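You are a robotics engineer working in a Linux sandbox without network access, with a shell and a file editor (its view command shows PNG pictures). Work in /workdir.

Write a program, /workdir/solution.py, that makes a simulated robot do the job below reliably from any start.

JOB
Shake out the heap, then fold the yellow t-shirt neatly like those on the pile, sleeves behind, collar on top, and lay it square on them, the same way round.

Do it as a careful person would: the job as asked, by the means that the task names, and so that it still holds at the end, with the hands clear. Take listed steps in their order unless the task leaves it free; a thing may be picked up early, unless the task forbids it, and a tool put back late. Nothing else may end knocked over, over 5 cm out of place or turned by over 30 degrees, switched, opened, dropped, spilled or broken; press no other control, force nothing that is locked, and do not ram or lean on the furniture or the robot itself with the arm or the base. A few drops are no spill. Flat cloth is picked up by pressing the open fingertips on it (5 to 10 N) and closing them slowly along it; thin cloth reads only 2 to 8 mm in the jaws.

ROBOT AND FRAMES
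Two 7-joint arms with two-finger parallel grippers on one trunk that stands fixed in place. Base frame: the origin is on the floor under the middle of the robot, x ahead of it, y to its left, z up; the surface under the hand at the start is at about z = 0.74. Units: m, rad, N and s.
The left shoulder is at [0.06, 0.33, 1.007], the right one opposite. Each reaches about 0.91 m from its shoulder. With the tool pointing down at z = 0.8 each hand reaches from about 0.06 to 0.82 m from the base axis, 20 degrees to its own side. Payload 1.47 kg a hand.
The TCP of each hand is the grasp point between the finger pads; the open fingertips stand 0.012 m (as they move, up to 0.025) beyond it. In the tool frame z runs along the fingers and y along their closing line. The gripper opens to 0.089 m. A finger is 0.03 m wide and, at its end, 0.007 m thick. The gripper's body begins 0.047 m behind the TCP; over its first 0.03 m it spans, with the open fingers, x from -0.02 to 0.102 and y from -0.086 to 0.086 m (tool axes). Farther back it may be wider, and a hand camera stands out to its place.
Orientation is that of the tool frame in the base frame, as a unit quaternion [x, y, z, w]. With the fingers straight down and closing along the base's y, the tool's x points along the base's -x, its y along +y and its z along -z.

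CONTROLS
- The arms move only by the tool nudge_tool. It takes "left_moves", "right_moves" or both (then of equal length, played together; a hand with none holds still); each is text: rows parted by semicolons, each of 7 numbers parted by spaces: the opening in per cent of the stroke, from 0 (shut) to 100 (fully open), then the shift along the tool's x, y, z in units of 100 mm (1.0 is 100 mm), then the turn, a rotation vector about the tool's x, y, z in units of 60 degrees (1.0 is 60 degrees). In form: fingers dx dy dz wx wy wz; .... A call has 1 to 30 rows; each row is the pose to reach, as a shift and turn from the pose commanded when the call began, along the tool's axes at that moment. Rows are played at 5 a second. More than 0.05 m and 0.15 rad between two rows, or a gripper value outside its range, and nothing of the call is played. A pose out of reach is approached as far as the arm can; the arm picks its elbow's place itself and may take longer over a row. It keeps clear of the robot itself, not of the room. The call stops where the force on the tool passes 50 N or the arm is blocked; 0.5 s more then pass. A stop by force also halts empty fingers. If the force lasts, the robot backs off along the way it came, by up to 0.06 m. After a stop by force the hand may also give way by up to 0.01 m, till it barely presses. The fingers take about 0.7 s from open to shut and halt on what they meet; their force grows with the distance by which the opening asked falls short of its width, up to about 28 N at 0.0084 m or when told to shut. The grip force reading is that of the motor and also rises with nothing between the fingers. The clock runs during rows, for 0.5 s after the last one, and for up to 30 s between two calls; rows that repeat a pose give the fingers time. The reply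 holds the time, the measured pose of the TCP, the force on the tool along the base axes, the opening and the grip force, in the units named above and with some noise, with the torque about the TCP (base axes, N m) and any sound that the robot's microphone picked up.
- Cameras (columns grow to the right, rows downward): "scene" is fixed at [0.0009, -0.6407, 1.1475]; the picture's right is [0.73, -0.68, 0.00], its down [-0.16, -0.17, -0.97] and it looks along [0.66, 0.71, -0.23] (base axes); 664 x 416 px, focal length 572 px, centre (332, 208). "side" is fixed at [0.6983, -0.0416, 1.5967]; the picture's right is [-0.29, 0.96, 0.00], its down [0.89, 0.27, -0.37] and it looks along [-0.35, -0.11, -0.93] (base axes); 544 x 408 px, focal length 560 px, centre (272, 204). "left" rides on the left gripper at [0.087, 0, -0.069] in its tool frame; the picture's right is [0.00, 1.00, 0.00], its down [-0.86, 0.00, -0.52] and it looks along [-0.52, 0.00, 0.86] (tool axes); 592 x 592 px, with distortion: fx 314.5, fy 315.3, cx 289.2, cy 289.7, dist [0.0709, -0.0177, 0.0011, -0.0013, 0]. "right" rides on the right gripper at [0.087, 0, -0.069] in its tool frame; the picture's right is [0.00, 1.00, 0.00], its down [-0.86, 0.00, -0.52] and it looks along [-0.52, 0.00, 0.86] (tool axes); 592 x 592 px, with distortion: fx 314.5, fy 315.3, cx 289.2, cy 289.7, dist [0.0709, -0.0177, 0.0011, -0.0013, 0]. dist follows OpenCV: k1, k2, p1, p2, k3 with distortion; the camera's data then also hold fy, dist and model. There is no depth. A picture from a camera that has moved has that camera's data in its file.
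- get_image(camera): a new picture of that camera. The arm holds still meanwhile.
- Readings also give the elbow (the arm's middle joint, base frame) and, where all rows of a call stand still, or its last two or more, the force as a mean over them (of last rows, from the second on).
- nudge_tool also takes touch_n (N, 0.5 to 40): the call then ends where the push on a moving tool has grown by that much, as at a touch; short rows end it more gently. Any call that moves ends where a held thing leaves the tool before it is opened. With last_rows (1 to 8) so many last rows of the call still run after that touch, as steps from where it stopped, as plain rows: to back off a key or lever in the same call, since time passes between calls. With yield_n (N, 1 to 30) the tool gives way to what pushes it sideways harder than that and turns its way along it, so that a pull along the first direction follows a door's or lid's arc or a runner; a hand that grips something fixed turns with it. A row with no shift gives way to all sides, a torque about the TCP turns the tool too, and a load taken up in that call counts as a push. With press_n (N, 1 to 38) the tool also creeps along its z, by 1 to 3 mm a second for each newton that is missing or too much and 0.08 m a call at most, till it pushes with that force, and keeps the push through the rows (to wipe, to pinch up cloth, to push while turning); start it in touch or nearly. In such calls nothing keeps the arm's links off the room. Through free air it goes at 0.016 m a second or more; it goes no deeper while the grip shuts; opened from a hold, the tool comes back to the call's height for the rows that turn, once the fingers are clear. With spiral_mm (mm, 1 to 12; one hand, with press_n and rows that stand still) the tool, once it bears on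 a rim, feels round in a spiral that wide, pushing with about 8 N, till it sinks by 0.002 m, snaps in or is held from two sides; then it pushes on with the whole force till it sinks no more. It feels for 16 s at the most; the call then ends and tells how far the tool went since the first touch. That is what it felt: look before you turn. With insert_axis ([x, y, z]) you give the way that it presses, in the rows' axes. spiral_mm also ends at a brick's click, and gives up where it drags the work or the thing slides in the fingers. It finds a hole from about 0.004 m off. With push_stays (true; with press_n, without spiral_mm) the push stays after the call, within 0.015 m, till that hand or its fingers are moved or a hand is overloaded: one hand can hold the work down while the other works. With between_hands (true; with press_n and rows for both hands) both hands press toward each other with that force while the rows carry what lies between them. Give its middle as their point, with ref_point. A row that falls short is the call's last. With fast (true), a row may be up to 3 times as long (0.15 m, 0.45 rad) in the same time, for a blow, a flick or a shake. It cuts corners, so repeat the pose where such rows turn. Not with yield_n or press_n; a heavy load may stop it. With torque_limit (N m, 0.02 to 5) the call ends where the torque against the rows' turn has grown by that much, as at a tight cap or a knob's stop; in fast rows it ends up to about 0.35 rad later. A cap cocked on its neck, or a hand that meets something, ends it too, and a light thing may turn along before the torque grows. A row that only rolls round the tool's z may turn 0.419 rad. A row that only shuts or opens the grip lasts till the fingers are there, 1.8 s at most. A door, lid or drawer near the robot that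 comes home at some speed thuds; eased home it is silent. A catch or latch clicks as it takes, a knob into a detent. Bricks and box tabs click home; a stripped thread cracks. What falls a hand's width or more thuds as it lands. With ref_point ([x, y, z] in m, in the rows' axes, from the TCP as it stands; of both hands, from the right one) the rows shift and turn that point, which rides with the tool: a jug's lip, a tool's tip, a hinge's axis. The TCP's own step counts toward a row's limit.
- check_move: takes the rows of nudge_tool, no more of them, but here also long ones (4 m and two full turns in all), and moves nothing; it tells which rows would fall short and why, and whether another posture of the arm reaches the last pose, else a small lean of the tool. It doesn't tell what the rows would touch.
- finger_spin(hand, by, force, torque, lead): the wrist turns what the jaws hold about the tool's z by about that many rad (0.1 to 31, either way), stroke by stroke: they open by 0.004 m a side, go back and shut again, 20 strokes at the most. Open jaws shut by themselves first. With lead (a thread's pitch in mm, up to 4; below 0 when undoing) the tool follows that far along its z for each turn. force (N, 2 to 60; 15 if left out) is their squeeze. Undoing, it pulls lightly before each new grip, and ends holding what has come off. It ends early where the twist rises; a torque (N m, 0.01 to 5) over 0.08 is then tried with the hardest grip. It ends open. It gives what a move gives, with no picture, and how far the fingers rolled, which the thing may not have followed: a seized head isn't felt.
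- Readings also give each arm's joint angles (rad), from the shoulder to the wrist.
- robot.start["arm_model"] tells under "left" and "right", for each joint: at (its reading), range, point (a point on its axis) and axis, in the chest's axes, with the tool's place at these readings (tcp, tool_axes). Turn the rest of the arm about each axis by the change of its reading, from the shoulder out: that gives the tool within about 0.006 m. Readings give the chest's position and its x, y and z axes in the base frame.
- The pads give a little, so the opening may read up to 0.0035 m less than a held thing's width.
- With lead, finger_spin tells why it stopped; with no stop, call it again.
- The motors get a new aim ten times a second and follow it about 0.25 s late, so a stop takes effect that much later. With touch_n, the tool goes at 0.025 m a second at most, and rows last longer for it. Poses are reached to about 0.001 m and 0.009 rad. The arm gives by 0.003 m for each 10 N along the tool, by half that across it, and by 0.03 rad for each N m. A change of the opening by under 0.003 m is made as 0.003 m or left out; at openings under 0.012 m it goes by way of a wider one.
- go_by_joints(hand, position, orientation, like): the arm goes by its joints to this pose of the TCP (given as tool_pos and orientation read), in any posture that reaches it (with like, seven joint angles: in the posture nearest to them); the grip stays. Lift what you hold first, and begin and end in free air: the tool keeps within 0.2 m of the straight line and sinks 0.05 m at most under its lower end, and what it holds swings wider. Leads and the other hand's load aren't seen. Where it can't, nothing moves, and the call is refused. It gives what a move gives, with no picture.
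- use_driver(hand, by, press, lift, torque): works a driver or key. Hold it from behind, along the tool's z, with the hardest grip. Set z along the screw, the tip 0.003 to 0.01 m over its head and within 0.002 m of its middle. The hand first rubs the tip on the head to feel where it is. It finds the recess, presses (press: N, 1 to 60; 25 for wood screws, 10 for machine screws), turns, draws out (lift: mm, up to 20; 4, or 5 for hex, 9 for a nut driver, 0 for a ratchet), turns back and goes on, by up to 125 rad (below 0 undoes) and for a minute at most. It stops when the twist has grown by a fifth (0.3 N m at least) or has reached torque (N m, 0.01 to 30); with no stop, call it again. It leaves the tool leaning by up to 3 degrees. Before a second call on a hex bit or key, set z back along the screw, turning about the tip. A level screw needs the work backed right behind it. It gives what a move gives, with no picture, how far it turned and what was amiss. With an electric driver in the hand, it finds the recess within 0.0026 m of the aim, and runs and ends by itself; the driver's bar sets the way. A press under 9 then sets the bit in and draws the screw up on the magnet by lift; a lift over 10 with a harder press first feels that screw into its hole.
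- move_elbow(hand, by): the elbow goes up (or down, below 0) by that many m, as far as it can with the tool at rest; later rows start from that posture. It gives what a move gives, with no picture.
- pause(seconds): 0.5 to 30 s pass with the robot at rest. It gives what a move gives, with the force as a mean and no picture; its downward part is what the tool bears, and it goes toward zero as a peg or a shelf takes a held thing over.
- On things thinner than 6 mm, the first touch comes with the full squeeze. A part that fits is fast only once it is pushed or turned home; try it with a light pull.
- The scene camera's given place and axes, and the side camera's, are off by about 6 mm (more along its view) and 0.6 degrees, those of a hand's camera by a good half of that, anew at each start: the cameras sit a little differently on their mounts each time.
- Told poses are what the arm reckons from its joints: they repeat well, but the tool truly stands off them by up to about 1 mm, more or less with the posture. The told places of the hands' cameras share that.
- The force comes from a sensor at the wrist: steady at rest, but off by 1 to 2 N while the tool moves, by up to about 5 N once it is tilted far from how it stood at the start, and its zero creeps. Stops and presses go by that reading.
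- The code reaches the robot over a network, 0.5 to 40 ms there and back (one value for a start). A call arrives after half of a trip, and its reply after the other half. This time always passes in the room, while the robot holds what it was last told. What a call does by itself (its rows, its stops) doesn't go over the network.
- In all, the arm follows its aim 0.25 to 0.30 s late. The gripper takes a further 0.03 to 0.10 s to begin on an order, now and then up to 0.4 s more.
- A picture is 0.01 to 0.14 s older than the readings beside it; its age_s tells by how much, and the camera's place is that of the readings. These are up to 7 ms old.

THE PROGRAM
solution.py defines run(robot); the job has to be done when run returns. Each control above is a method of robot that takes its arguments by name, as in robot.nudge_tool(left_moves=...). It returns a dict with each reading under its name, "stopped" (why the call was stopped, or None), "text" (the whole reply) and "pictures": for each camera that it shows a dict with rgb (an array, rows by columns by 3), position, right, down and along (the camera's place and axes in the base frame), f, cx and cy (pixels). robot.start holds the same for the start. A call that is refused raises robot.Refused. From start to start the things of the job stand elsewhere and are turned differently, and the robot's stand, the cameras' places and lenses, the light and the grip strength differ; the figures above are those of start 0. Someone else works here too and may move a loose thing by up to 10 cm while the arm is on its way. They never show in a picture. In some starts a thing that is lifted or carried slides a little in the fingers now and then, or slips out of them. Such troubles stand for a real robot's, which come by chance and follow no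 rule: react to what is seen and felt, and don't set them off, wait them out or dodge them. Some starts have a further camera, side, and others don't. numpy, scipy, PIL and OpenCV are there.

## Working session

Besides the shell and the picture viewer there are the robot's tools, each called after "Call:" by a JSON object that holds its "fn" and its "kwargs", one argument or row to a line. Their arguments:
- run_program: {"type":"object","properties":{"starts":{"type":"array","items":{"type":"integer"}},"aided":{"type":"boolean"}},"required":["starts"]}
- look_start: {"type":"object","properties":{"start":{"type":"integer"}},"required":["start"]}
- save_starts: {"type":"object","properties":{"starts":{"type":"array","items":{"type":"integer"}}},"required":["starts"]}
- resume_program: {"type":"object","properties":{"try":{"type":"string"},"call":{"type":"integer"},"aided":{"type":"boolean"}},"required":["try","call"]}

Start 0 reads:
t: 0.0
left_tool_pos: [0.3832, 0.0826, 1.0666]
left_orientation: [-0.001, 1.0, -0.001, 0.0]
left_force: [0.0, 0.0, 0.0]
left_torque: [0.0, 0.0, 0.0]
left_finger_gap: 0.0888
left_grip_force: 0.1
left_joint angles: [0.658, -0.246, -0.003, 2.012, 0.0, 1.374, -2.485]
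left_elbow: [0.044, 0.343, 1.3041]
right_tool_pos: [0.4697, -0.3577, 1.0096]
right_orientation: [0.001, 1.0, -0.003, 0.001]
right_force: [0.0, 0.0, 0.0]
right_torque: [0.0, 0.0, 0.0]
right_finger_gap: 0.0888
right_grip_force: 0.0
right_joint angles: [1.246, -0.572, -1.075, 2.124, -0.517, 1.347, -2.766]
right_elbow: [0.06, -0.4749, 1.2668]
chest position: [0.0001, -0.0, 1.0069]
chest axes: [[1.0, 0.0004, 0.0], [-0.0004, 1.0, 0.0], [0.0, 0.0, 1.0]]
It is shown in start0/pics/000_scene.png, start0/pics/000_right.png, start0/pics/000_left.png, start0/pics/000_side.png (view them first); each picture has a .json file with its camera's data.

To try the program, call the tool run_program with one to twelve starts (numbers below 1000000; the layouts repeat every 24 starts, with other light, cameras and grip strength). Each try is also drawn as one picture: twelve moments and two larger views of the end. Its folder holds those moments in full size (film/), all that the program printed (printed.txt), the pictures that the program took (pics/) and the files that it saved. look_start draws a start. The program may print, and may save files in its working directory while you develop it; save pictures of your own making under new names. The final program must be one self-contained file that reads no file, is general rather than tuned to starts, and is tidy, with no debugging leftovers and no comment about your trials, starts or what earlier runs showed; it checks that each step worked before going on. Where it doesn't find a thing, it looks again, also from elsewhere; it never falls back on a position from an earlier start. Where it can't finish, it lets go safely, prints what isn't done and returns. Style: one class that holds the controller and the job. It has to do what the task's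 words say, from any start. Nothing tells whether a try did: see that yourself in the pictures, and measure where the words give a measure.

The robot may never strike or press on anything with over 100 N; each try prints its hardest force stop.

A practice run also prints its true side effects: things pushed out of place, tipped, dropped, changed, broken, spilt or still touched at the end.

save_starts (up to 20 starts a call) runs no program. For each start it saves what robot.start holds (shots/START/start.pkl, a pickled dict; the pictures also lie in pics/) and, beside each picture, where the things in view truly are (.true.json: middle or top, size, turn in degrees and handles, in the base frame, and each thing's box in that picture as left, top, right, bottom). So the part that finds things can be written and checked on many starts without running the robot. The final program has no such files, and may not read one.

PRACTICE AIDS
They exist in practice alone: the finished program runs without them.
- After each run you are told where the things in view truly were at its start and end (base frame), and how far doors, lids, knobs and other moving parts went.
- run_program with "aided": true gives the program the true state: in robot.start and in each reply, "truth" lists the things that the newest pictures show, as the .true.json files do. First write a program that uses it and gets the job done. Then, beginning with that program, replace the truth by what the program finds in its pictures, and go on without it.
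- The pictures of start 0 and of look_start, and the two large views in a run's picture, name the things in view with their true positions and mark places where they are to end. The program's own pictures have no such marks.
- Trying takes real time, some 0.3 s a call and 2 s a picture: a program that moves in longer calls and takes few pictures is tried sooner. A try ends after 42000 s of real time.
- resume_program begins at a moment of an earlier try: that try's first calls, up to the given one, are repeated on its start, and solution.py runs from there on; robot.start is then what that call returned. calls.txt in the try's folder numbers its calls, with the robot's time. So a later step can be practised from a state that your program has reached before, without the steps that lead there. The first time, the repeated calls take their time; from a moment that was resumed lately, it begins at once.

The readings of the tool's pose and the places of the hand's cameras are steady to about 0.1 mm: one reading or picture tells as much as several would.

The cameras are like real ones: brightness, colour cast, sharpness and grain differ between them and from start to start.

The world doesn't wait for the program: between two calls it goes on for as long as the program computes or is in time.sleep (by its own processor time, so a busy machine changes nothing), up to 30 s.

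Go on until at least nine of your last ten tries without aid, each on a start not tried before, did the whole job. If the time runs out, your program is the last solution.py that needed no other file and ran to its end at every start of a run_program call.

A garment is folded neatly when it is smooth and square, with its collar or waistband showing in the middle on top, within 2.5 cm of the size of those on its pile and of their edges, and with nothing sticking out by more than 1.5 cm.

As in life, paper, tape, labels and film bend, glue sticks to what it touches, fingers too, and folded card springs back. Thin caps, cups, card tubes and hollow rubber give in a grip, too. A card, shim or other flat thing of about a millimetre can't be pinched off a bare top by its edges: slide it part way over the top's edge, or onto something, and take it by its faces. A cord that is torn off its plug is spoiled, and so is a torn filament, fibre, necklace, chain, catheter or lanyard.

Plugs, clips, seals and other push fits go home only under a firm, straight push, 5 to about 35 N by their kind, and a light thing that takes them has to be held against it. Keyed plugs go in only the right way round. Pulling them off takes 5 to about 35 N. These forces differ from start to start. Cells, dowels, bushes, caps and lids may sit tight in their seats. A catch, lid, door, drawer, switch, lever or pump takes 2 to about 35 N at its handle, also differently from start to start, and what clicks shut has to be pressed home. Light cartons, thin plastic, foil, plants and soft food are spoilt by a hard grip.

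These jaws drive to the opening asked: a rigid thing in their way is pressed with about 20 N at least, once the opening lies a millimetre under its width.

```bash
cd /workdir; ls -laR . | head -50; cat start0/pics/*.json; nproc; free -g; python3 -V
```

```text
.:
total 16
drwxr-xr-x  4 agent agent 4096 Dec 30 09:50 .
drwxr-xr-x 22 root  root  4096 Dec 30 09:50 ..
drwxr-xr-x  2 agent agent 4096 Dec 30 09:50 pics
drwxr-xr-x  3 agent agent 4096 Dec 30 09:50 start0

./pics:
total 8
drwxr-xr-x 2 agent agent 4096 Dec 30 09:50 .
drwxr-xr-x 4 agent agent 4096 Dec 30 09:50 ..

./start0:
total 12
drwxr-xr-x 3 agent agent 4096 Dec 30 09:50 .
drwxr-xr-x 4 agent agent 4096 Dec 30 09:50 ..
drwxr-xr-x 2 agent agent 4096 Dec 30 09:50 pics

./start0/pics:
total 1620
drwxr-xr-x 2 agent agent   4096 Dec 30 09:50 .
drwxr-xr-x 3 agent agent   4096 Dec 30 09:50 ..
-rw-r--r-- 1 agent agent    275 Jan  1  1970 000_left.json
-rw-r--r-- 1 agent agent 432652 Jan  1  1970 000_left.png
-rw-r--r-- 1 agent agent    276 Jan  1  1970 000_right.json
-rw-r--r-- 1 agent agent 476775 Jan  1  1970 000_right.png
-rw-r--r-- 1 agent agent    199 Jan  1  1970 000_scene.json
-rw-r--r-- 1 agent agent 413643 Jan  1  1970 000_scene.png
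-rw-r--r-- 1 agent agent    197 Jan  1  1970 000_side.json
-rw-r--r-- 1 agent agent 306530 Jan  1  1970 000_side.png
{"position": [0.2962, 0.0831, 1.1357], "right": [-0.0021, 1.0, -0.003], "down": [0.8555, 0.0033, 0.5177], "along": [0.5177, -0.0014, -0.8555], "f": 314.5, "cx": 289.2, "cy": 289.7, "fy": 315.3, "dist": [0.0709, -0.0177, 0.0011, -0.0013, 0], "model": "radial", "age_s": 0.142}{"position": [0.3843, -0.3577, 1.0784], "right": [0.0017, 1.0, -0.0068], "down": [0.8553, 0.0021, 0.5182], "along": [0.5182, -0.0068, -0.8553], "f": 314.5, "cx": 289.2, "cy": 289.7, "fy": 315.3, "dist": [0.0709, -0.0177, 0.0011, -0.0013, 0], "model": "radial", "age_s": 0.121}{"position": [0.0009, -0.6407, 1.1475], "right": [0.7306, -0.6828, 0.0], "down": [-0.1556, -0.1665, -0.9737], "along": [0.6648, 0.7114, -0.2278], "f": 571.5, "cx": 332.0, "cy": 208.0, "age_s": 0.111}{"position": [0.6983, -0.0416, 1.5967], "right": [-0.2887, 0.9574, 0.0], "down": [0.89, 0.2684, -0.3685], "along": [-0.3528, -0.1064, -0.9296], "f": 560.5, "cx": 272.0, "cy": 204.0, "age_s": 0.118}2
               total        used        free      shared  buff/cache   available
Mem:               3           0           3           0           0           3
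Swap:              0           0           0
Python 3.13.15
```

View /workdir/start0/pics/000_scene.png

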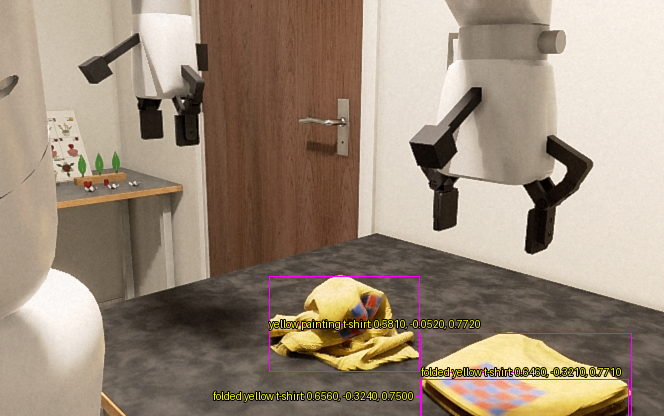

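View /workdir/start0/pics/000_side.png

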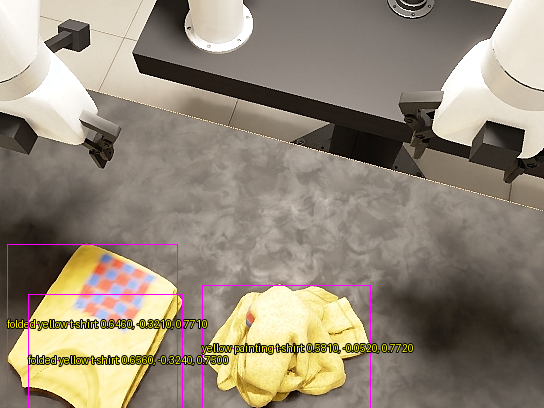

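View /workdir/start0/pics/000_left.png

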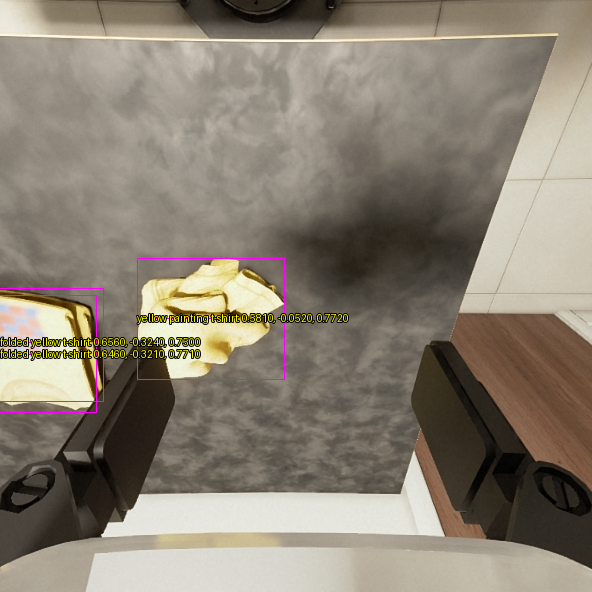

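View /workdir/start0/pics/000_right.png

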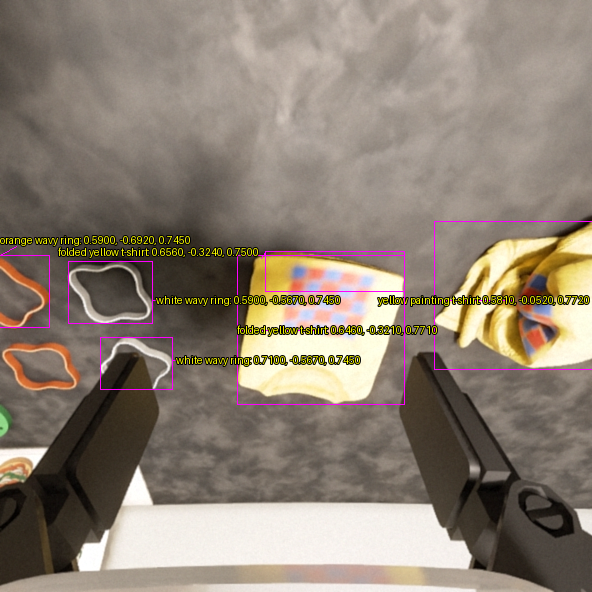

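Call:
{"fn": "save_starts", "kwargs": {
  "starts": [0,1,2,3,4,5,6,7,8,9,10,11]
}}

```text
shots/0: start.pkl, pics/000_scene.true.json, pics/000_right.true.json, pics/000_left.true.json, pics/000_side.true.json
shots/1: start.pkl, pics/000_scene.true.json, pics/000_right.true.json, pics/000_left.true.json, pics/000_side.true.json
shots/2: start.pkl, pics/000_scene.true.json, pics/000_right.true.json, pics/000_left.true.json, pics/000_side.true.json
shots/3: start.pkl, pics/000_scene.true.json, pics/000_right.true.json, pics/000_left.true.json, pics/000_side.true.json
shots/4: start.pkl, pics/000_scene.true.json, pics/000_right.true.json, pics/000_left.true.json, pics/000_side.true.json
shots/5: start.pkl, pics/000_scene.true.json, pics/000_right.true.json, pics/000_left.true.json, pics/000_side.true.json
shots/6: start.pkl, pics/000_scene.true.json, pics/000_right.true.json, pics/000_left.true.json, pics/000_side.true.json
shots/7: start.pkl, pics/000_scene.true.json, pics/000_right.true.json, pics/000_left.true.json, pics/000_side.true.json
shots/8: start.pkl, pics/000_scene.true.json, pics/000_right.true.json, pics/000_left.true.json, pics/000_side.true.json
shots/9: start.pkl, pics/000_scene.true.json, pics/000_right.true.json, pics/000_left.true.json, pics/000_side.true.json
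shots/10: start.pkl, pics/000_scene.true.json, pics/000_right.true.json, pics/000_left.true.json, pics/000_side.true.json
shots/11: start.pkl, pics/000_scene.true.json, pics/000_right.true.json, pics/000_left.true.json, pics/000_side.true.json
```

Call:
{"fn": "save_starts", "kwargs": {
  "starts": [12,13,14,15,16,17,18,19,20,21,22,23]
}}

```text
shots/12: start.pkl, pics/000_scene.true.json, pics/000_right.true.json, pics/000_left.true.json, pics/000_side.true.json
shots/13: start.pkl, pics/000_scene.true.json, pics/000_right.true.json, pics/000_left.true.json, pics/000_side.true.json
shots/14: start.pkl, pics/000_scene.true.json, pics/000_right.true.json, pics/000_left.true.json, pics/000_side.true.json
shots/15: start.pkl, pics/000_scene.true.json, pics/000_right.true.json, pics/000_left.true.json, pics/000_side.true.json
shots/16: start.pkl, pics/000_scene.true.json, pics/000_right.true.json, pics/000_left.true.json, pics/000_side.true.json
shots/17: start.pkl, pics/000_scene.true.json, pics/000_right.true.json, pics/000_left.true.json, pics/000_side.true.json
shots/18: start.pkl, pics/000_scene.true.json, pics/000_right.true.json, pics/000_left.true.json, pics/000_side.true.json
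shots/19: start.pkl, pics/000_scene.true.json, pics/000_right.true.json, pics/000_left.true.json, pics/000_side.true.json
shots/20: start.pkl, pics/000_scene.true.json, pics/000_right.true.json, pics/000_left.true.json, pics/000_side.true.json
shots/21: start.pkl, pics/000_scene.true.json, pics/000_right.true.json, pics/000_left.true.json, pics/000_side.true.json
shots/22: start.pkl, pics/000_scene.true.json, pics/000_right.true.json, pics/000_left.true.json, pics/000_side.true.json
shots/23: start.pkl, pics/000_scene.true.json, pics/000_right.true.json, pics/000_left.true.json, pics/000_side.true.json
```

```bash
cd /workdir; cat shots/0/pics/000_right.true.json; echo; python3 -c "
import pickle
d=pickle.load(open('shots/0/start.pkl','rb'))
for k,v in d.items():
    if k!='pictures': print(k, v)
print(d['pictures'].keys())
print({k:v for k,v in d['pictures']['left'].items() if k!='rgb'})
"; pip list 2>/dev/null; which gcc g++ cc clang
```

```text
{"time_s": 0.0, "things": [{"name": "yellow painting t-shirt", "centre": [0.581, -0.052, 0.772], "corners": [[0.492, 0.009, 0.742], [0.633, -0.163, 0.743], [0.671, -0.121, 0.743], [0.556, 0.073, 0.749]], "top_z": 0.851, "own_corners": [[0.66, -0.063, 0.741], [0.587, -0.057, 0.741], [0.551, 0.054, 0.741], [0.621, -0.138, 0.741]], "lies_open": 0.21, "neck": [0.503, -0.015, 0.745], "box": [434, 221, 593, 369]}, {"name": "folded yellow t-shirt", "centre": [0.646, -0.321, 0.771], "size": [0.189, 0.229, 0.021], "yaw": -99.0, "tilt": 0, "foot_top_z": [0.761, 0.782], "box": [237, 255, 404, 404]}, {"name": "folded yellow t-shirt", "centre": [0.656, -0.324, 0.75], "size": [0.189, 0.229, 0.021], "yaw": -101.0, "tilt": 0, "foot_top_z": [0.738, 0.762], "box": [265, 251, 404, 291]}, {"name": "white wavy ring", "centre": [0.59, -0.567, 0.745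], "size": [0.095, 0.095, 0.01], "yaw": -38.0, "tilt": 0, "foot_top_z": [0.74, 0.75], "box": [68, 261, 152, 323]}, {"name": "white wavy ring", "centre": [0.71, -0.567, 0.745], "size": [0.095, 0.095, 0.01], "yaw": -83.0, "tilt": 0, "foot_top_z": [0.74, 0.75], "box": [100, 337, 172, 389]}, {"name": "orange wavy ring", "centre": [0.59, -0.692, 0.745], "size": [0.095, 0.095, 0.01], "yaw": -97.0, "tilt": 0, "foot_top_z": [0.74, 0.75], "box": [-17, 255, 49, 327]}]}
stopped None
text t: 0.0
left_tool_pos: [0.3832, 0.0826, 1.0666]
left_orientation: [-0.001, 1.0, -0.001, 0.0]
left_force: [0.0, 0.0, 0.0]
left_torque: [0.0, 0.0, 0.0]
left_finger_gap: 0.0888
left_grip_force: 0.1
left_joint angles: [0.658, -0.246, -0.003, 2.012, 0.0, 1.374, -2.485]
left_elbow: [0.044, 0.343, 1.3041]
right_tool_pos: [0.4697, -0.3577, 1.0096]
right_orientation: [0.001, 1.0, -0.003, 0.001]
right_force: [0.0, 0.0, 0.0]
right_torque: [0.0, 0.0, 0.0]
right_finger_gap: 0.0888
right_grip_force: 0.0
right_joint angles: [1.246, -0.572, -1.075, 2.124, -0.517, 1.347, -2.766]
right_elbow: [0.06, -0.4749, 1.2668]
chest position: [0.0001, -0.0, 1.0069]
chest axes: [[1.0, 0.0004, 0.0], [-0.0004, 1.0, 0.0], [0.0, 0.0, 1.0]]
t 0.0
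left_tool_pos [0.3832, 0.0826, 1.0666]
left_orientation [-0.001, 1.0, -0.001, 0.0]
left_force [0.0, 0.0, 0.0]
left_torque [0.0, 0.0, 0.0]
left_finger_gap 0.0888
left_grip_force 0.1
left_joint angles [0.658, -0.246, -0.003, 2.012, 0.0, 1.374, -2.485]
left_elbow [0.044, 0.343, 1.3041]
right_tool_pos [0.4697, -0.3577, 1.0096]
right_orientation [0.001, 1.0, -0.003, 0.001]
right_force [0.0, 0.0, 0.0]
right_torque [0.0, 0.0, 0.0]
right_finger_gap 0.0888
right_grip_force 0.0
right_joint angles [1.246, -0.572, -1.075, 2.124, -0.517, 1.347, -2.766]
right_elbow [0.06, -0.4749, 1.2668]
chest position [0.0001, -0.0, 1.0069]
chest axes [[1.0, 0.0004, 0.0], [-0.0004, 1.0, 0.0], [0.0, 0.0, 1.0]]
arm_model {'left': {'at': [0.65747, -0.24522, -0.00367, 2.01271, 0.0, 1.37305, -2.48605], 'range': [[-3.05433, 3.05433], [-2.02458, 2.05949], [-3.05433, 3.05433], [-0.05236, 3.15905], [-3.05433, 3.05433], [-1.65806, 3.10669], [-3.05433, 3.05433]], 'point': [[0.06, 0.33, 0.0], [0.06, 0.33, 0.0], [0.0037, 0.3735, 0.2842], [0.0441, 0.3425, 0.297], [0.3227, 0.129, 0.3061], [0.3227, 0.129, 0.3061], [0.3831, 0.0826, 0.2092]], 'axis': [[0.0, 0.0, -1.0], [0.6111, 0.7915, 0.0], [0.1922, -0.1484, -0.9701], [0.6084, 0.7937, -0.0009], [-0.7783, 0.5968, 0.1953], [0.6084, 0.7937, -0.0009], [-0.0005, 0.0014, 1.0]], 'slides': [False, False, False, False, False, False, False], 'tcp': [0.3832, 0.0824, 0.0594], 'tool_axes': [[-1.0, -0.0015, -0.0005], [-0.0015, 1.0, -0.0015], [0.0005, -0.0014, -1.0]]}, 'right': {'at': [1.24582, -0.57282, -1.0746, 2.12441, -0.51662, 1.34774, -2.76652], 'range': [[-3.05433, 3.05433], [-2.02458, 2.05949], [-3.05433, 3.05433], [-0.05236, 3.15905], [-3.05433, 3.05433], [-1.65806, 3.10669], [-3.05433, 3.05433]], 'point': [[0.06, -0.33, 0.0], [0.06, -0.33, 0.0], [0.0093, -0.4805, 0.2462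], [0.0597, -0.4753, 0.2598], [0.3987, -0.384, 0.2495], [0.3987, -0.384, 0.2495], [0.4696, -0.3569, 0.1524]], 'axis': [[0.0, 0.0, 1.0], [-0.9476, 0.3194, 0.0], [-0.1731, -0.5136, 0.8404], [-0.2152, 0.8524, 0.4766], [0.9085, 0.3538, -0.2224], [-0.3641, 0.9314, -0.0057], [0.001, -0.0057, -1.0]], 'slides': [False, False, False, False, False, False, False], 'tcp': [0.4697, -0.3578, 0.0026], 'tool_axes': [[-1.0, 0.0025, -0.001], [0.0025, 1.0, -0.0057], [0.001, -0.0057, -1.0]]}}
dict_keys(['scene', 'right', 'left', 'side'])
{'position': array([0.2962, 0.0831, 1.1357]), 'right': array([-0.0021,  1.    , -0.003 ]), 'down': array([0.8555, 0.0033, 0.5177]), 'along': array([ 0.5177, -0.0014, -0.8555]), 'f': 314.5, 'cx': 289.2, 'cy': 289.7, 'fy': 315.3, 'dist': array([ 0.0709, -0.0177,  0.0011, -0.0013,  0.    ]), 'model': 'radial', 'age_s': 0.142}which: no gcc in (/usr/local/sbin:/usr/local/bin:/usr/sbin:/usr/bin:/sbin:/bin)
which: no g++ in (/usr/local/sbin:/usr/local/bin:/usr/sbin:/usr/bin:/sbin:/bin)
which: no cc in (/usr/local/sbin:/usr/local/bin:/usr/sbin:/usr/bin:/sbin:/bin)
which: no clang in (/usr/local/sbin:/usr/local/bin:/usr/sbin:/usr/bin:/sbin:/bin)
```

```bash
cd /workdir; python3 - <<'E'
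import json,glob,pickle,numpy as np
for s in range(24):
    th={}
    for f in sorted(glob.glob(f'shots/{s}/pics/*.true.json')):
        for t in json.load(open(f))['things']:
            th[(t['name'],tuple(t['centre']))]=t
    d=pickle.load(open(f'shots/{s}/start.pkl','rb'))
    print('==',s,list(d['pictures']),d['left_tool_pos'],d['right_tool_pos'],d['chest position'],d['chest axes'][0])
    for k,t in th.items():
        if 'shirt' in k[0]: print('   ',k[0],t['centre'],t.get('size'),t.get('yaw'),t.get('foot_top_z'),t.get('top_z'),t.get('lies_open'))
    print('    others:',[(k[0],k[1][:2]) for k in th if 'shirt' not in k[0]])
E
python3 -c "
import numpy,scipy,cv2,PIL;print(numpy.__version__,scipy.__version__,cv2.__version__,PIL.__version__)
import pkgutil;print([m.name for m in pkgutil.iter_modules() if 'site-packages' in str(m.module_finder)])"
```

```text
== 0 ['scene', 'right', 'left', 'side'] [0.3832, 0.0826, 1.0666] [0.4697, -0.3577, 1.0096] [0.0001, -0.0, 1.0069] [1.0, 0.0004, 0.0]
    yellow painting t-shirt [0.581, -0.052, 0.772] None None None 0.851 0.21
    folded yellow t-shirt [0.646, -0.321, 0.771] [0.189, 0.229, 0.021] -99.0 [0.761, 0.782] None None
    folded yellow t-shirt [0.656, -0.324, 0.75] [0.189, 0.229, 0.021] -101.0 [0.738, 0.762] None None
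    others: [('white wavy ring', (0.59, -0.567)), ('white wavy ring', (0.71, -0.567)), ('orange wavy ring', (0.59, -0.692))]
== 1 ['scene', 'right', 'left', 'side'] [0.4379, 0.3295, 1.0164] [0.3805, -0.0928, 1.0594] [-0.0, -0.0001, 1.0069] [1.0, 0.0004, 0.0]
    yellow painting t-shirt [0.463, 0.067, 0.772] None None None 0.851 0.21
    folded yellow t-shirt [0.613, -0.133, 0.771] [0.189, 0.229, 0.021] -107.0 [0.761, 0.782] None None
    folded yellow t-shirt [0.623, -0.132, 0.75] [0.189, 0.229, 0.021] -109.0 [0.738, 0.762] None None
    others: [('white wavy ring', (0.54, -0.367))]
== 2 ['scene', 'right', 'left', 'side'] [0.4155, 0.4876, 1.0185] [0.3911, 0.0164, 1.1085] [0.0002, -0.0001, 1.0069] [1.0, 0.0004, 0.0]
    yellow painting t-shirt [0.519, 0.293, 0.772] None None None 0.851 0.21
    folded yellow t-shirt [0.654, 0.011, 0.771] [0.189, 0.229, 0.021] -114.0 [0.761, 0.782] None None
    folded yellow t-shirt [0.664, 0.016, 0.75] [0.189, 0.229, 0.021] -116.0 [0.738, 0.762] None None
    others: []
== 3 ['scene', 'right', 'left', 'side'] [0.3674, 0.2824, 1.0992] [0.3769, -0.1075, 1.1056] [0.0003, -0.0, 1.0067] [1.0, 0.0004, 0.0]
    yellow painting t-shirt [0.518, 0.137, 0.772] None None None 0.851 0.2
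    folded yellow t-shirt [0.655, -0.157, 0.771] [0.189, 0.229, 0.021] -93.0 [0.761, 0.782] None None
    others: []
== 4 ['scene', 'right', 'left', 'side'] [0.4444, 0.2339, 1.0374] [0.4291, -0.1734, 1.0702] [0.0, -0.0001, 1.0069] [1.0, 0.0004, 0.0]
    yellow painting t-shirt [0.56, 0.101, 0.772] None None None 0.851 0.21
    folded yellow t-shirt [0.505, -0.189, 0.771] [0.189, 0.229, 0.021] -89.0 [0.761, 0.782] None None
    folded yellow t-shirt [0.515, -0.185, 0.75] [0.189, 0.229, 0.021] -92.0 [0.738, 0.762] None None
    others: [('white wavy ring', (0.54, -0.417))]
== 5 ['scene', 'right', 'left', 'side'] [0.3868, 0.2535, 1.0582] [0.4378, -0.1488, 1.06] [0.0001, 0.0001, 1.007] [1.0, 0.0004, 0.0]
    yellow painting t-shirt [0.483, 0.07, 0.772] None None None 0.851 0.21
    folded yellow t-shirt [0.713, -0.182, 0.771] [0.189, 0.229, 0.021] -107.0 [0.761, 0.782] None None
    folded yellow t-shirt [0.723, -0.18, 0.75] [0.189, 0.229, 0.021] -110.0 [0.738, 0.762] None None
    others: [('white wavy ring', (0.54, -0.417))]
== 6 ['scene', 'right', 'left', 'side'] [0.38, 0.2641, 1.0958] [0.4402, -0.1423, 1.017] [0.0001, -0.0, 1.0069] [1.0, 0.0004, 0.0]
    yellow painting t-shirt [0.581, 0.128, 0.772] None None None 0.851 0.2
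    folded yellow t-shirt [0.713, -0.176, 0.771] [0.189, 0.229, 0.021] -92.0 [0.761, 0.782] None None
    folded yellow t-shirt [0.723, -0.175, 0.75] [0.189, 0.229, 0.021] -95.0 [0.738, 0.762] None None
    others: [('white wavy ring', (0.64, -0.367))]
== 7 ['scene', 'right', 'left', 'side'] [0.3684, 0.1323, 1.1017] [0.4084, -0.2184, 1.03] [-0.0001, -0.0, 1.0069] [1.0, 0.0004, 0.0]
    yellow painting t-shirt [0.461, -0.027, 0.772] None None None 0.851 0.21
    folded yellow t-shirt [0.655, -0.275, 0.771] [0.189, 0.229, 0.021] -92.0 [0.761, 0.782] None None
    folded yellow t-shirt [0.665, -0.274, 0.75] [0.189, 0.229, 0.021] -95.0 [0.738, 0.762] None None
    others: [('white wavy ring', (0.54, -0.517))]
== 8 ['scene', 'right', 'left', 'side'] [0.4396, 0.4669, 1.0177] [0.3877, 0.0551, 1.0569] [-0.0, 0.0002, 1.0071] [1.0, 0.0004, 0.0]
    yellow painting t-shirt [0.565, 0.36, 0.772] None None None 0.851 0.2
    folded yellow t-shirt [0.538, 0.064, 0.771] [0.189, 0.229, 0.021] -69.0 [0.761, 0.782] None None
    folded yellow t-shirt [0.546, 0.073, 0.75] [0.189, 0.229, 0.021] -72.0 [0.738, 0.762] None None
    others: [('white wavy ring', (0.59, -0.167))]
== 9 ['scene', 'right', 'left', 'side'] [0.3748, 0.1136, 1.0854] [0.4192, -0.1965, 1.0574] [0.0001, -0.0001, 1.0069] [1.0, 0.0004, 0.0]
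    yellow painting t-shirt [0.579, -0.049, 0.772] None None None 0.851 0.2
    folded yellow t-shirt [0.559, -0.308, 0.771] [0.189, 0.229, 0.021] -75.0 [0.761, 0.782] None None
    folded yellow t-shirt [0.569, -0.295, 0.75] [0.189, 0.229, 0.021] -78.0 [0.738, 0.762] None None
    others: []
== 10 ['scene', 'right', 'left', 'side'] [0.4188, 0.4854, 1.0467] [0.4627, 0.0135, 1.0632] [0.0001, -0.0001, 1.0071] [1.0, 0.0, 0.0]
    yellow painting t-shirt [0.463, 0.297, 0.772] None None None 0.851 0.2
    folded yellow t-shirt [0.602, 0.001, 0.771] [0.189, 0.229, 0.021] -100.0 [0.761, 0.782] None None
    folded yellow t-shirt [0.612, -0.002, 0.75] [0.189, 0.229, 0.021] -102.0 [0.738, 0.762] None None
    others: [('white wavy ring', (0.54, -0.218)), ('white wavy ring', (0.66, -0.217))]
== 11 ['scene', 'right', 'left', 'side'] [0.439, 0.147, 1.0521] [0.4159, -0.2032, 1.0405] [0.0, 0.0002, 1.0072] [1.0, 0.0004, 0.0]
    yellow painting t-shirt [0.529, -0.003, 0.772] None None None 0.851 0.21
    folded yellow t-shirt [0.59, -0.236, 0.771] [0.189, 0.229, 0.021] -73.0 [0.761, 0.782] None None
    folded yellow t-shirt [0.6, -0.225, 0.75] [0.189, 0.229, 0.021] -76.0 [0.738, 0.762] None None
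    others: [('white wavy ring', (0.59, -0.467))]
== 12 ['scene', 'right', 'left', 'side'] [0.4617, 0.0353, 0.9824] [0.4383, -0.4668, 1.0205] [0.0002, -0.0002, 1.007] [1.0, 0.0004, 0.0]
    yellow painting t-shirt [0.63, -0.202, 0.772] None None None 0.851 0.2
    folded yellow t-shirt [0.642, -0.446, 0.771] [0.189, 0.229, 0.021] -73.0 [0.761, 0.782] None None
    folded yellow t-shirt [0.651, -0.435, 0.75] [0.189, 0.229, 0.021] -75.0 [0.738, 0.762] None None
    others: [('white wavy ring', (0.59, -0.667)), ('white wavy ring', (0.71, -0.667))]
== 13 ['scene', 'right', 'left', 'side'] [0.3806, 0.0924, 1.0923] [0.4167, -0.2712, 1.0373] [0.0, 0.0, 1.0071] [1.0, 0.0004, 0.0]
    yellow painting t-shirt [0.56, -0.118, 0.772] None None None 0.851 0.2
    folded yellow t-shirt [0.592, -0.341, 0.771] [0.189, 0.229, 0.021] -105.0 [0.761, 0.782] None None
    folded yellow t-shirt [0.601, -0.34, 0.75] [0.189, 0.229, 0.021] -107.0 [0.738, 0.762] None None
    others: []
== 14 ['scene', 'right', 'left', 'side'] [0.4206, 0.3291, 1.0085] [0.3858, -0.0676, 1.0928] [0.0001, 0.0001, 1.007] [1.0, 0.0004, 0.0]
    yellow painting t-shirt [0.596, 0.123, 0.772] None None None 0.851 0.21
    others: []
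== 15 ['scene', 'right', 'left', 'side'] [0.446, 0.1234, 1.0427] [0.6043, -0.2836, 1.0055] [0.0001, -0.0001, 1.0069] [1.0, 0.0004, 0.0]
    yellow painting t-shirt [0.457, -0.018, 0.772] None None None 0.851 0.2
    folded yellow t-shirt [0.656, -0.321, 0.771] [0.189, 0.229, 0.021] -89.0 [0.761, 0.782] None None
    folded yellow t-shirt [0.666, -0.316, 0.75] [0.189, 0.229, 0.021] -91.0 [0.738, 0.762] None None
    others: [('white wavy ring', (0.66, -0.517)), ('white wavy ring', (0.54, -0.517)), ('orange wavy ring', (0.66, -0.642)), ('orange wavy ring', (0.54, -0.642))]
== 16 ['scene', 'right', 'left', 'side'] [0.4173, 0.2007, 1.0693] [0.4196, -0.195, 1.0156] [-0.0001, -0.0001, 1.007] [1.0, 0.0004, 0.0]
    yellow painting t-shirt [0.587, -0.023, 0.772] None None None 0.851 0.2
    folded yellow t-shirt [0.58, -0.237, 0.771] [0.189, 0.229, 0.021] -72.0 [0.761, 0.782] None None
    folded yellow t-shirt [0.589, -0.226, 0.75] [0.189, 0.229, 0.021] -75.0 [0.738, 0.762] None None
    others: [('white wavy ring', (0.59, -0.467))]
== 17 ['scene', 'right', 'left', 'side'] [0.4353, 0.155, 1.0102] [0.4085, -0.2167, 1.0608] [0.0001, -0.0001, 1.0071] [1.0, 0.0004, 0.0]
    yellow painting t-shirt [0.525, -0.017, 0.772] None None None 0.851 0.21
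    folded yellow t-shirt [0.621, -0.286, 0.771] [0.189, 0.229, 0.021] -108.0 [0.761, 0.782] None None
    folded yellow t-shirt [0.63, -0.284, 0.75] [0.189, 0.229, 0.021] -110.0 [0.738, 0.762] None None
    others: []
== 18 ['scene', 'right', 'left', 'side'] [0.4017, 0.2297, 1.0596] [0.4499, -0.1086, 1.0449] [-0.0, 0.0001, 1.007] [1.0, 0.0, 0.0]
    yellow painting t-shirt [0.47, 0.065, 0.772] None None None 0.851 0.2
    folded yellow t-shirt [0.692, -0.215, 0.771] [0.189, 0.229, 0.021] -80.0 [0.761, 0.782] None None
    folded yellow t-shirt [0.703, -0.203, 0.75] [0.189, 0.229, 0.021] -83.0 [0.738, 0.762] None None
    others: [('white wavy ring', (0.54, -0.418))]
== 19 ['scene', 'right', 'left', 'side'] [0.4061, 0.2213, 1.0941] [0.4328, -0.1639, 1.0341] [-0.0, -0.0002, 1.0069] [1.0, 0.0004, 0.0]
    yellow painting t-shirt [0.544, 0.034, 0.772] None None None 0.851 0.21
    folded yellow t-shirt [0.742, -0.193, 0.771] [0.189, 0.229, 0.021] -94.0 [0.761, 0.782] None None
    folded yellow t-shirt [0.752, -0.193, 0.75] [0.189, 0.229, 0.021] -96.0 [0.738, 0.762] None None
    others: [('white wavy ring', (0.64, -0.417))]
== 20 ['scene', 'right', 'left', 'side'] [0.347, 0.1817, 1.1052] [0.4348, -0.1584, 1.0481] [-0.0001, 0.0001, 1.007] [1.0, 0.0004, 0.0]
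    yellow painting t-shirt [0.472, 0.014, 0.772] None None None 0.851 0.2
    folded yellow t-shirt [0.544, -0.257, 0.771] [0.189, 0.229, 0.021] -123.0 [0.761, 0.782] None None
    folded yellow t-shirt [0.552, -0.255, 0.75] [0.189, 0.229, 0.021] -126.0 [0.738, 0.762] None None
    others: [('white wavy ring', (0.54, -0.467))]
== 21 ['scene', 'right', 'left', 'side'] [0.4275, 0.1774, 1.0531] [0.3733, -0.1184, 1.0802] [-0.0001, 0.0001, 1.007] [1.0, 0.0004, 0.0]
    yellow painting t-shirt [0.63, -0.032, 0.772] None None None 0.851 0.21
    folded yellow t-shirt [0.612, -0.27, 0.771] [0.189, 0.229, 0.021] -95.0 [0.761, 0.782] None None
    folded yellow t-shirt [0.622, -0.273, 0.75] [0.189, 0.229, 0.021] -98.0 [0.738, 0.762] None None
    others: []
== 22 ['scene', 'right', 'left', 'side'] [0.4251, 0.1838, 1.0132] [0.364, -0.144, 1.0945] [0.0001, 0.0002, 1.007] [1.0, 0.0, 0.0]
    yellow painting t-shirt [0.495, -0.027, 0.772] None None None 0.851 0.2
    others: []
== 23 ['scene', 'right', 'left', 'side'] [0.4397, 0.1448, 1.0028] [0.3867, -0.2547, 1.1124] [-0.0001, 0.0001, 1.007] [1.0, 0.0004, 0.0]
    yellow painting t-shirt [0.576, -0.004, 0.772] None None None 0.851 0.2
    folded yellow t-shirt [0.58, -0.322, 0.771] [0.189, 0.229, 0.021] -107.0 [0.761, 0.782] None None
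    folded yellow t-shirt [0.589, -0.321, 0.75] [0.189, 0.229, 0.021] -109.0 [0.738, 0.762] None None
    others: []
2.3.5 1.16.1 4.12.0 12.3.0
['OpenGL', 'PIL', 'absl', 'etils', 'fsspec', 'glfw', 'importlib_resources', 'mujoco', 'numpy', 'scipy', 'typing_extensions', 'zipp']
```

```bash
cd /workdir; mkdir -p v; python3 - <<'E'
import pickle,numpy as np,cv2
for cam in ['left','right','side','scene']:
    ims=[]
    for s in range(24):
        d=pickle.load(open(f'shots/{s}/start.pkl','rb'))
        im=d['pictures'][cam]['rgb'][:,:,::-1]
        im=cv2.resize(im,(300,int(300*im.shape[0]/im.shape[1])),interpolation=cv2.INTER_AREA)
        im=cv2.resize(im,(300,300 if cam in('left','right') else 210))
        cv2.putText(im,str(s),(5,20),0,0.7,(0,0,255),2)
        ims.append(im)
    cv2.imwrite(f'v/all_{cam}.png',np.vstack([np.hstack(ims[i*6:i*6+6]) for i in range(4)]))
E
python3 -c "import mujoco;print(mujoco.__version__)"
```

```text
3.10.0
```

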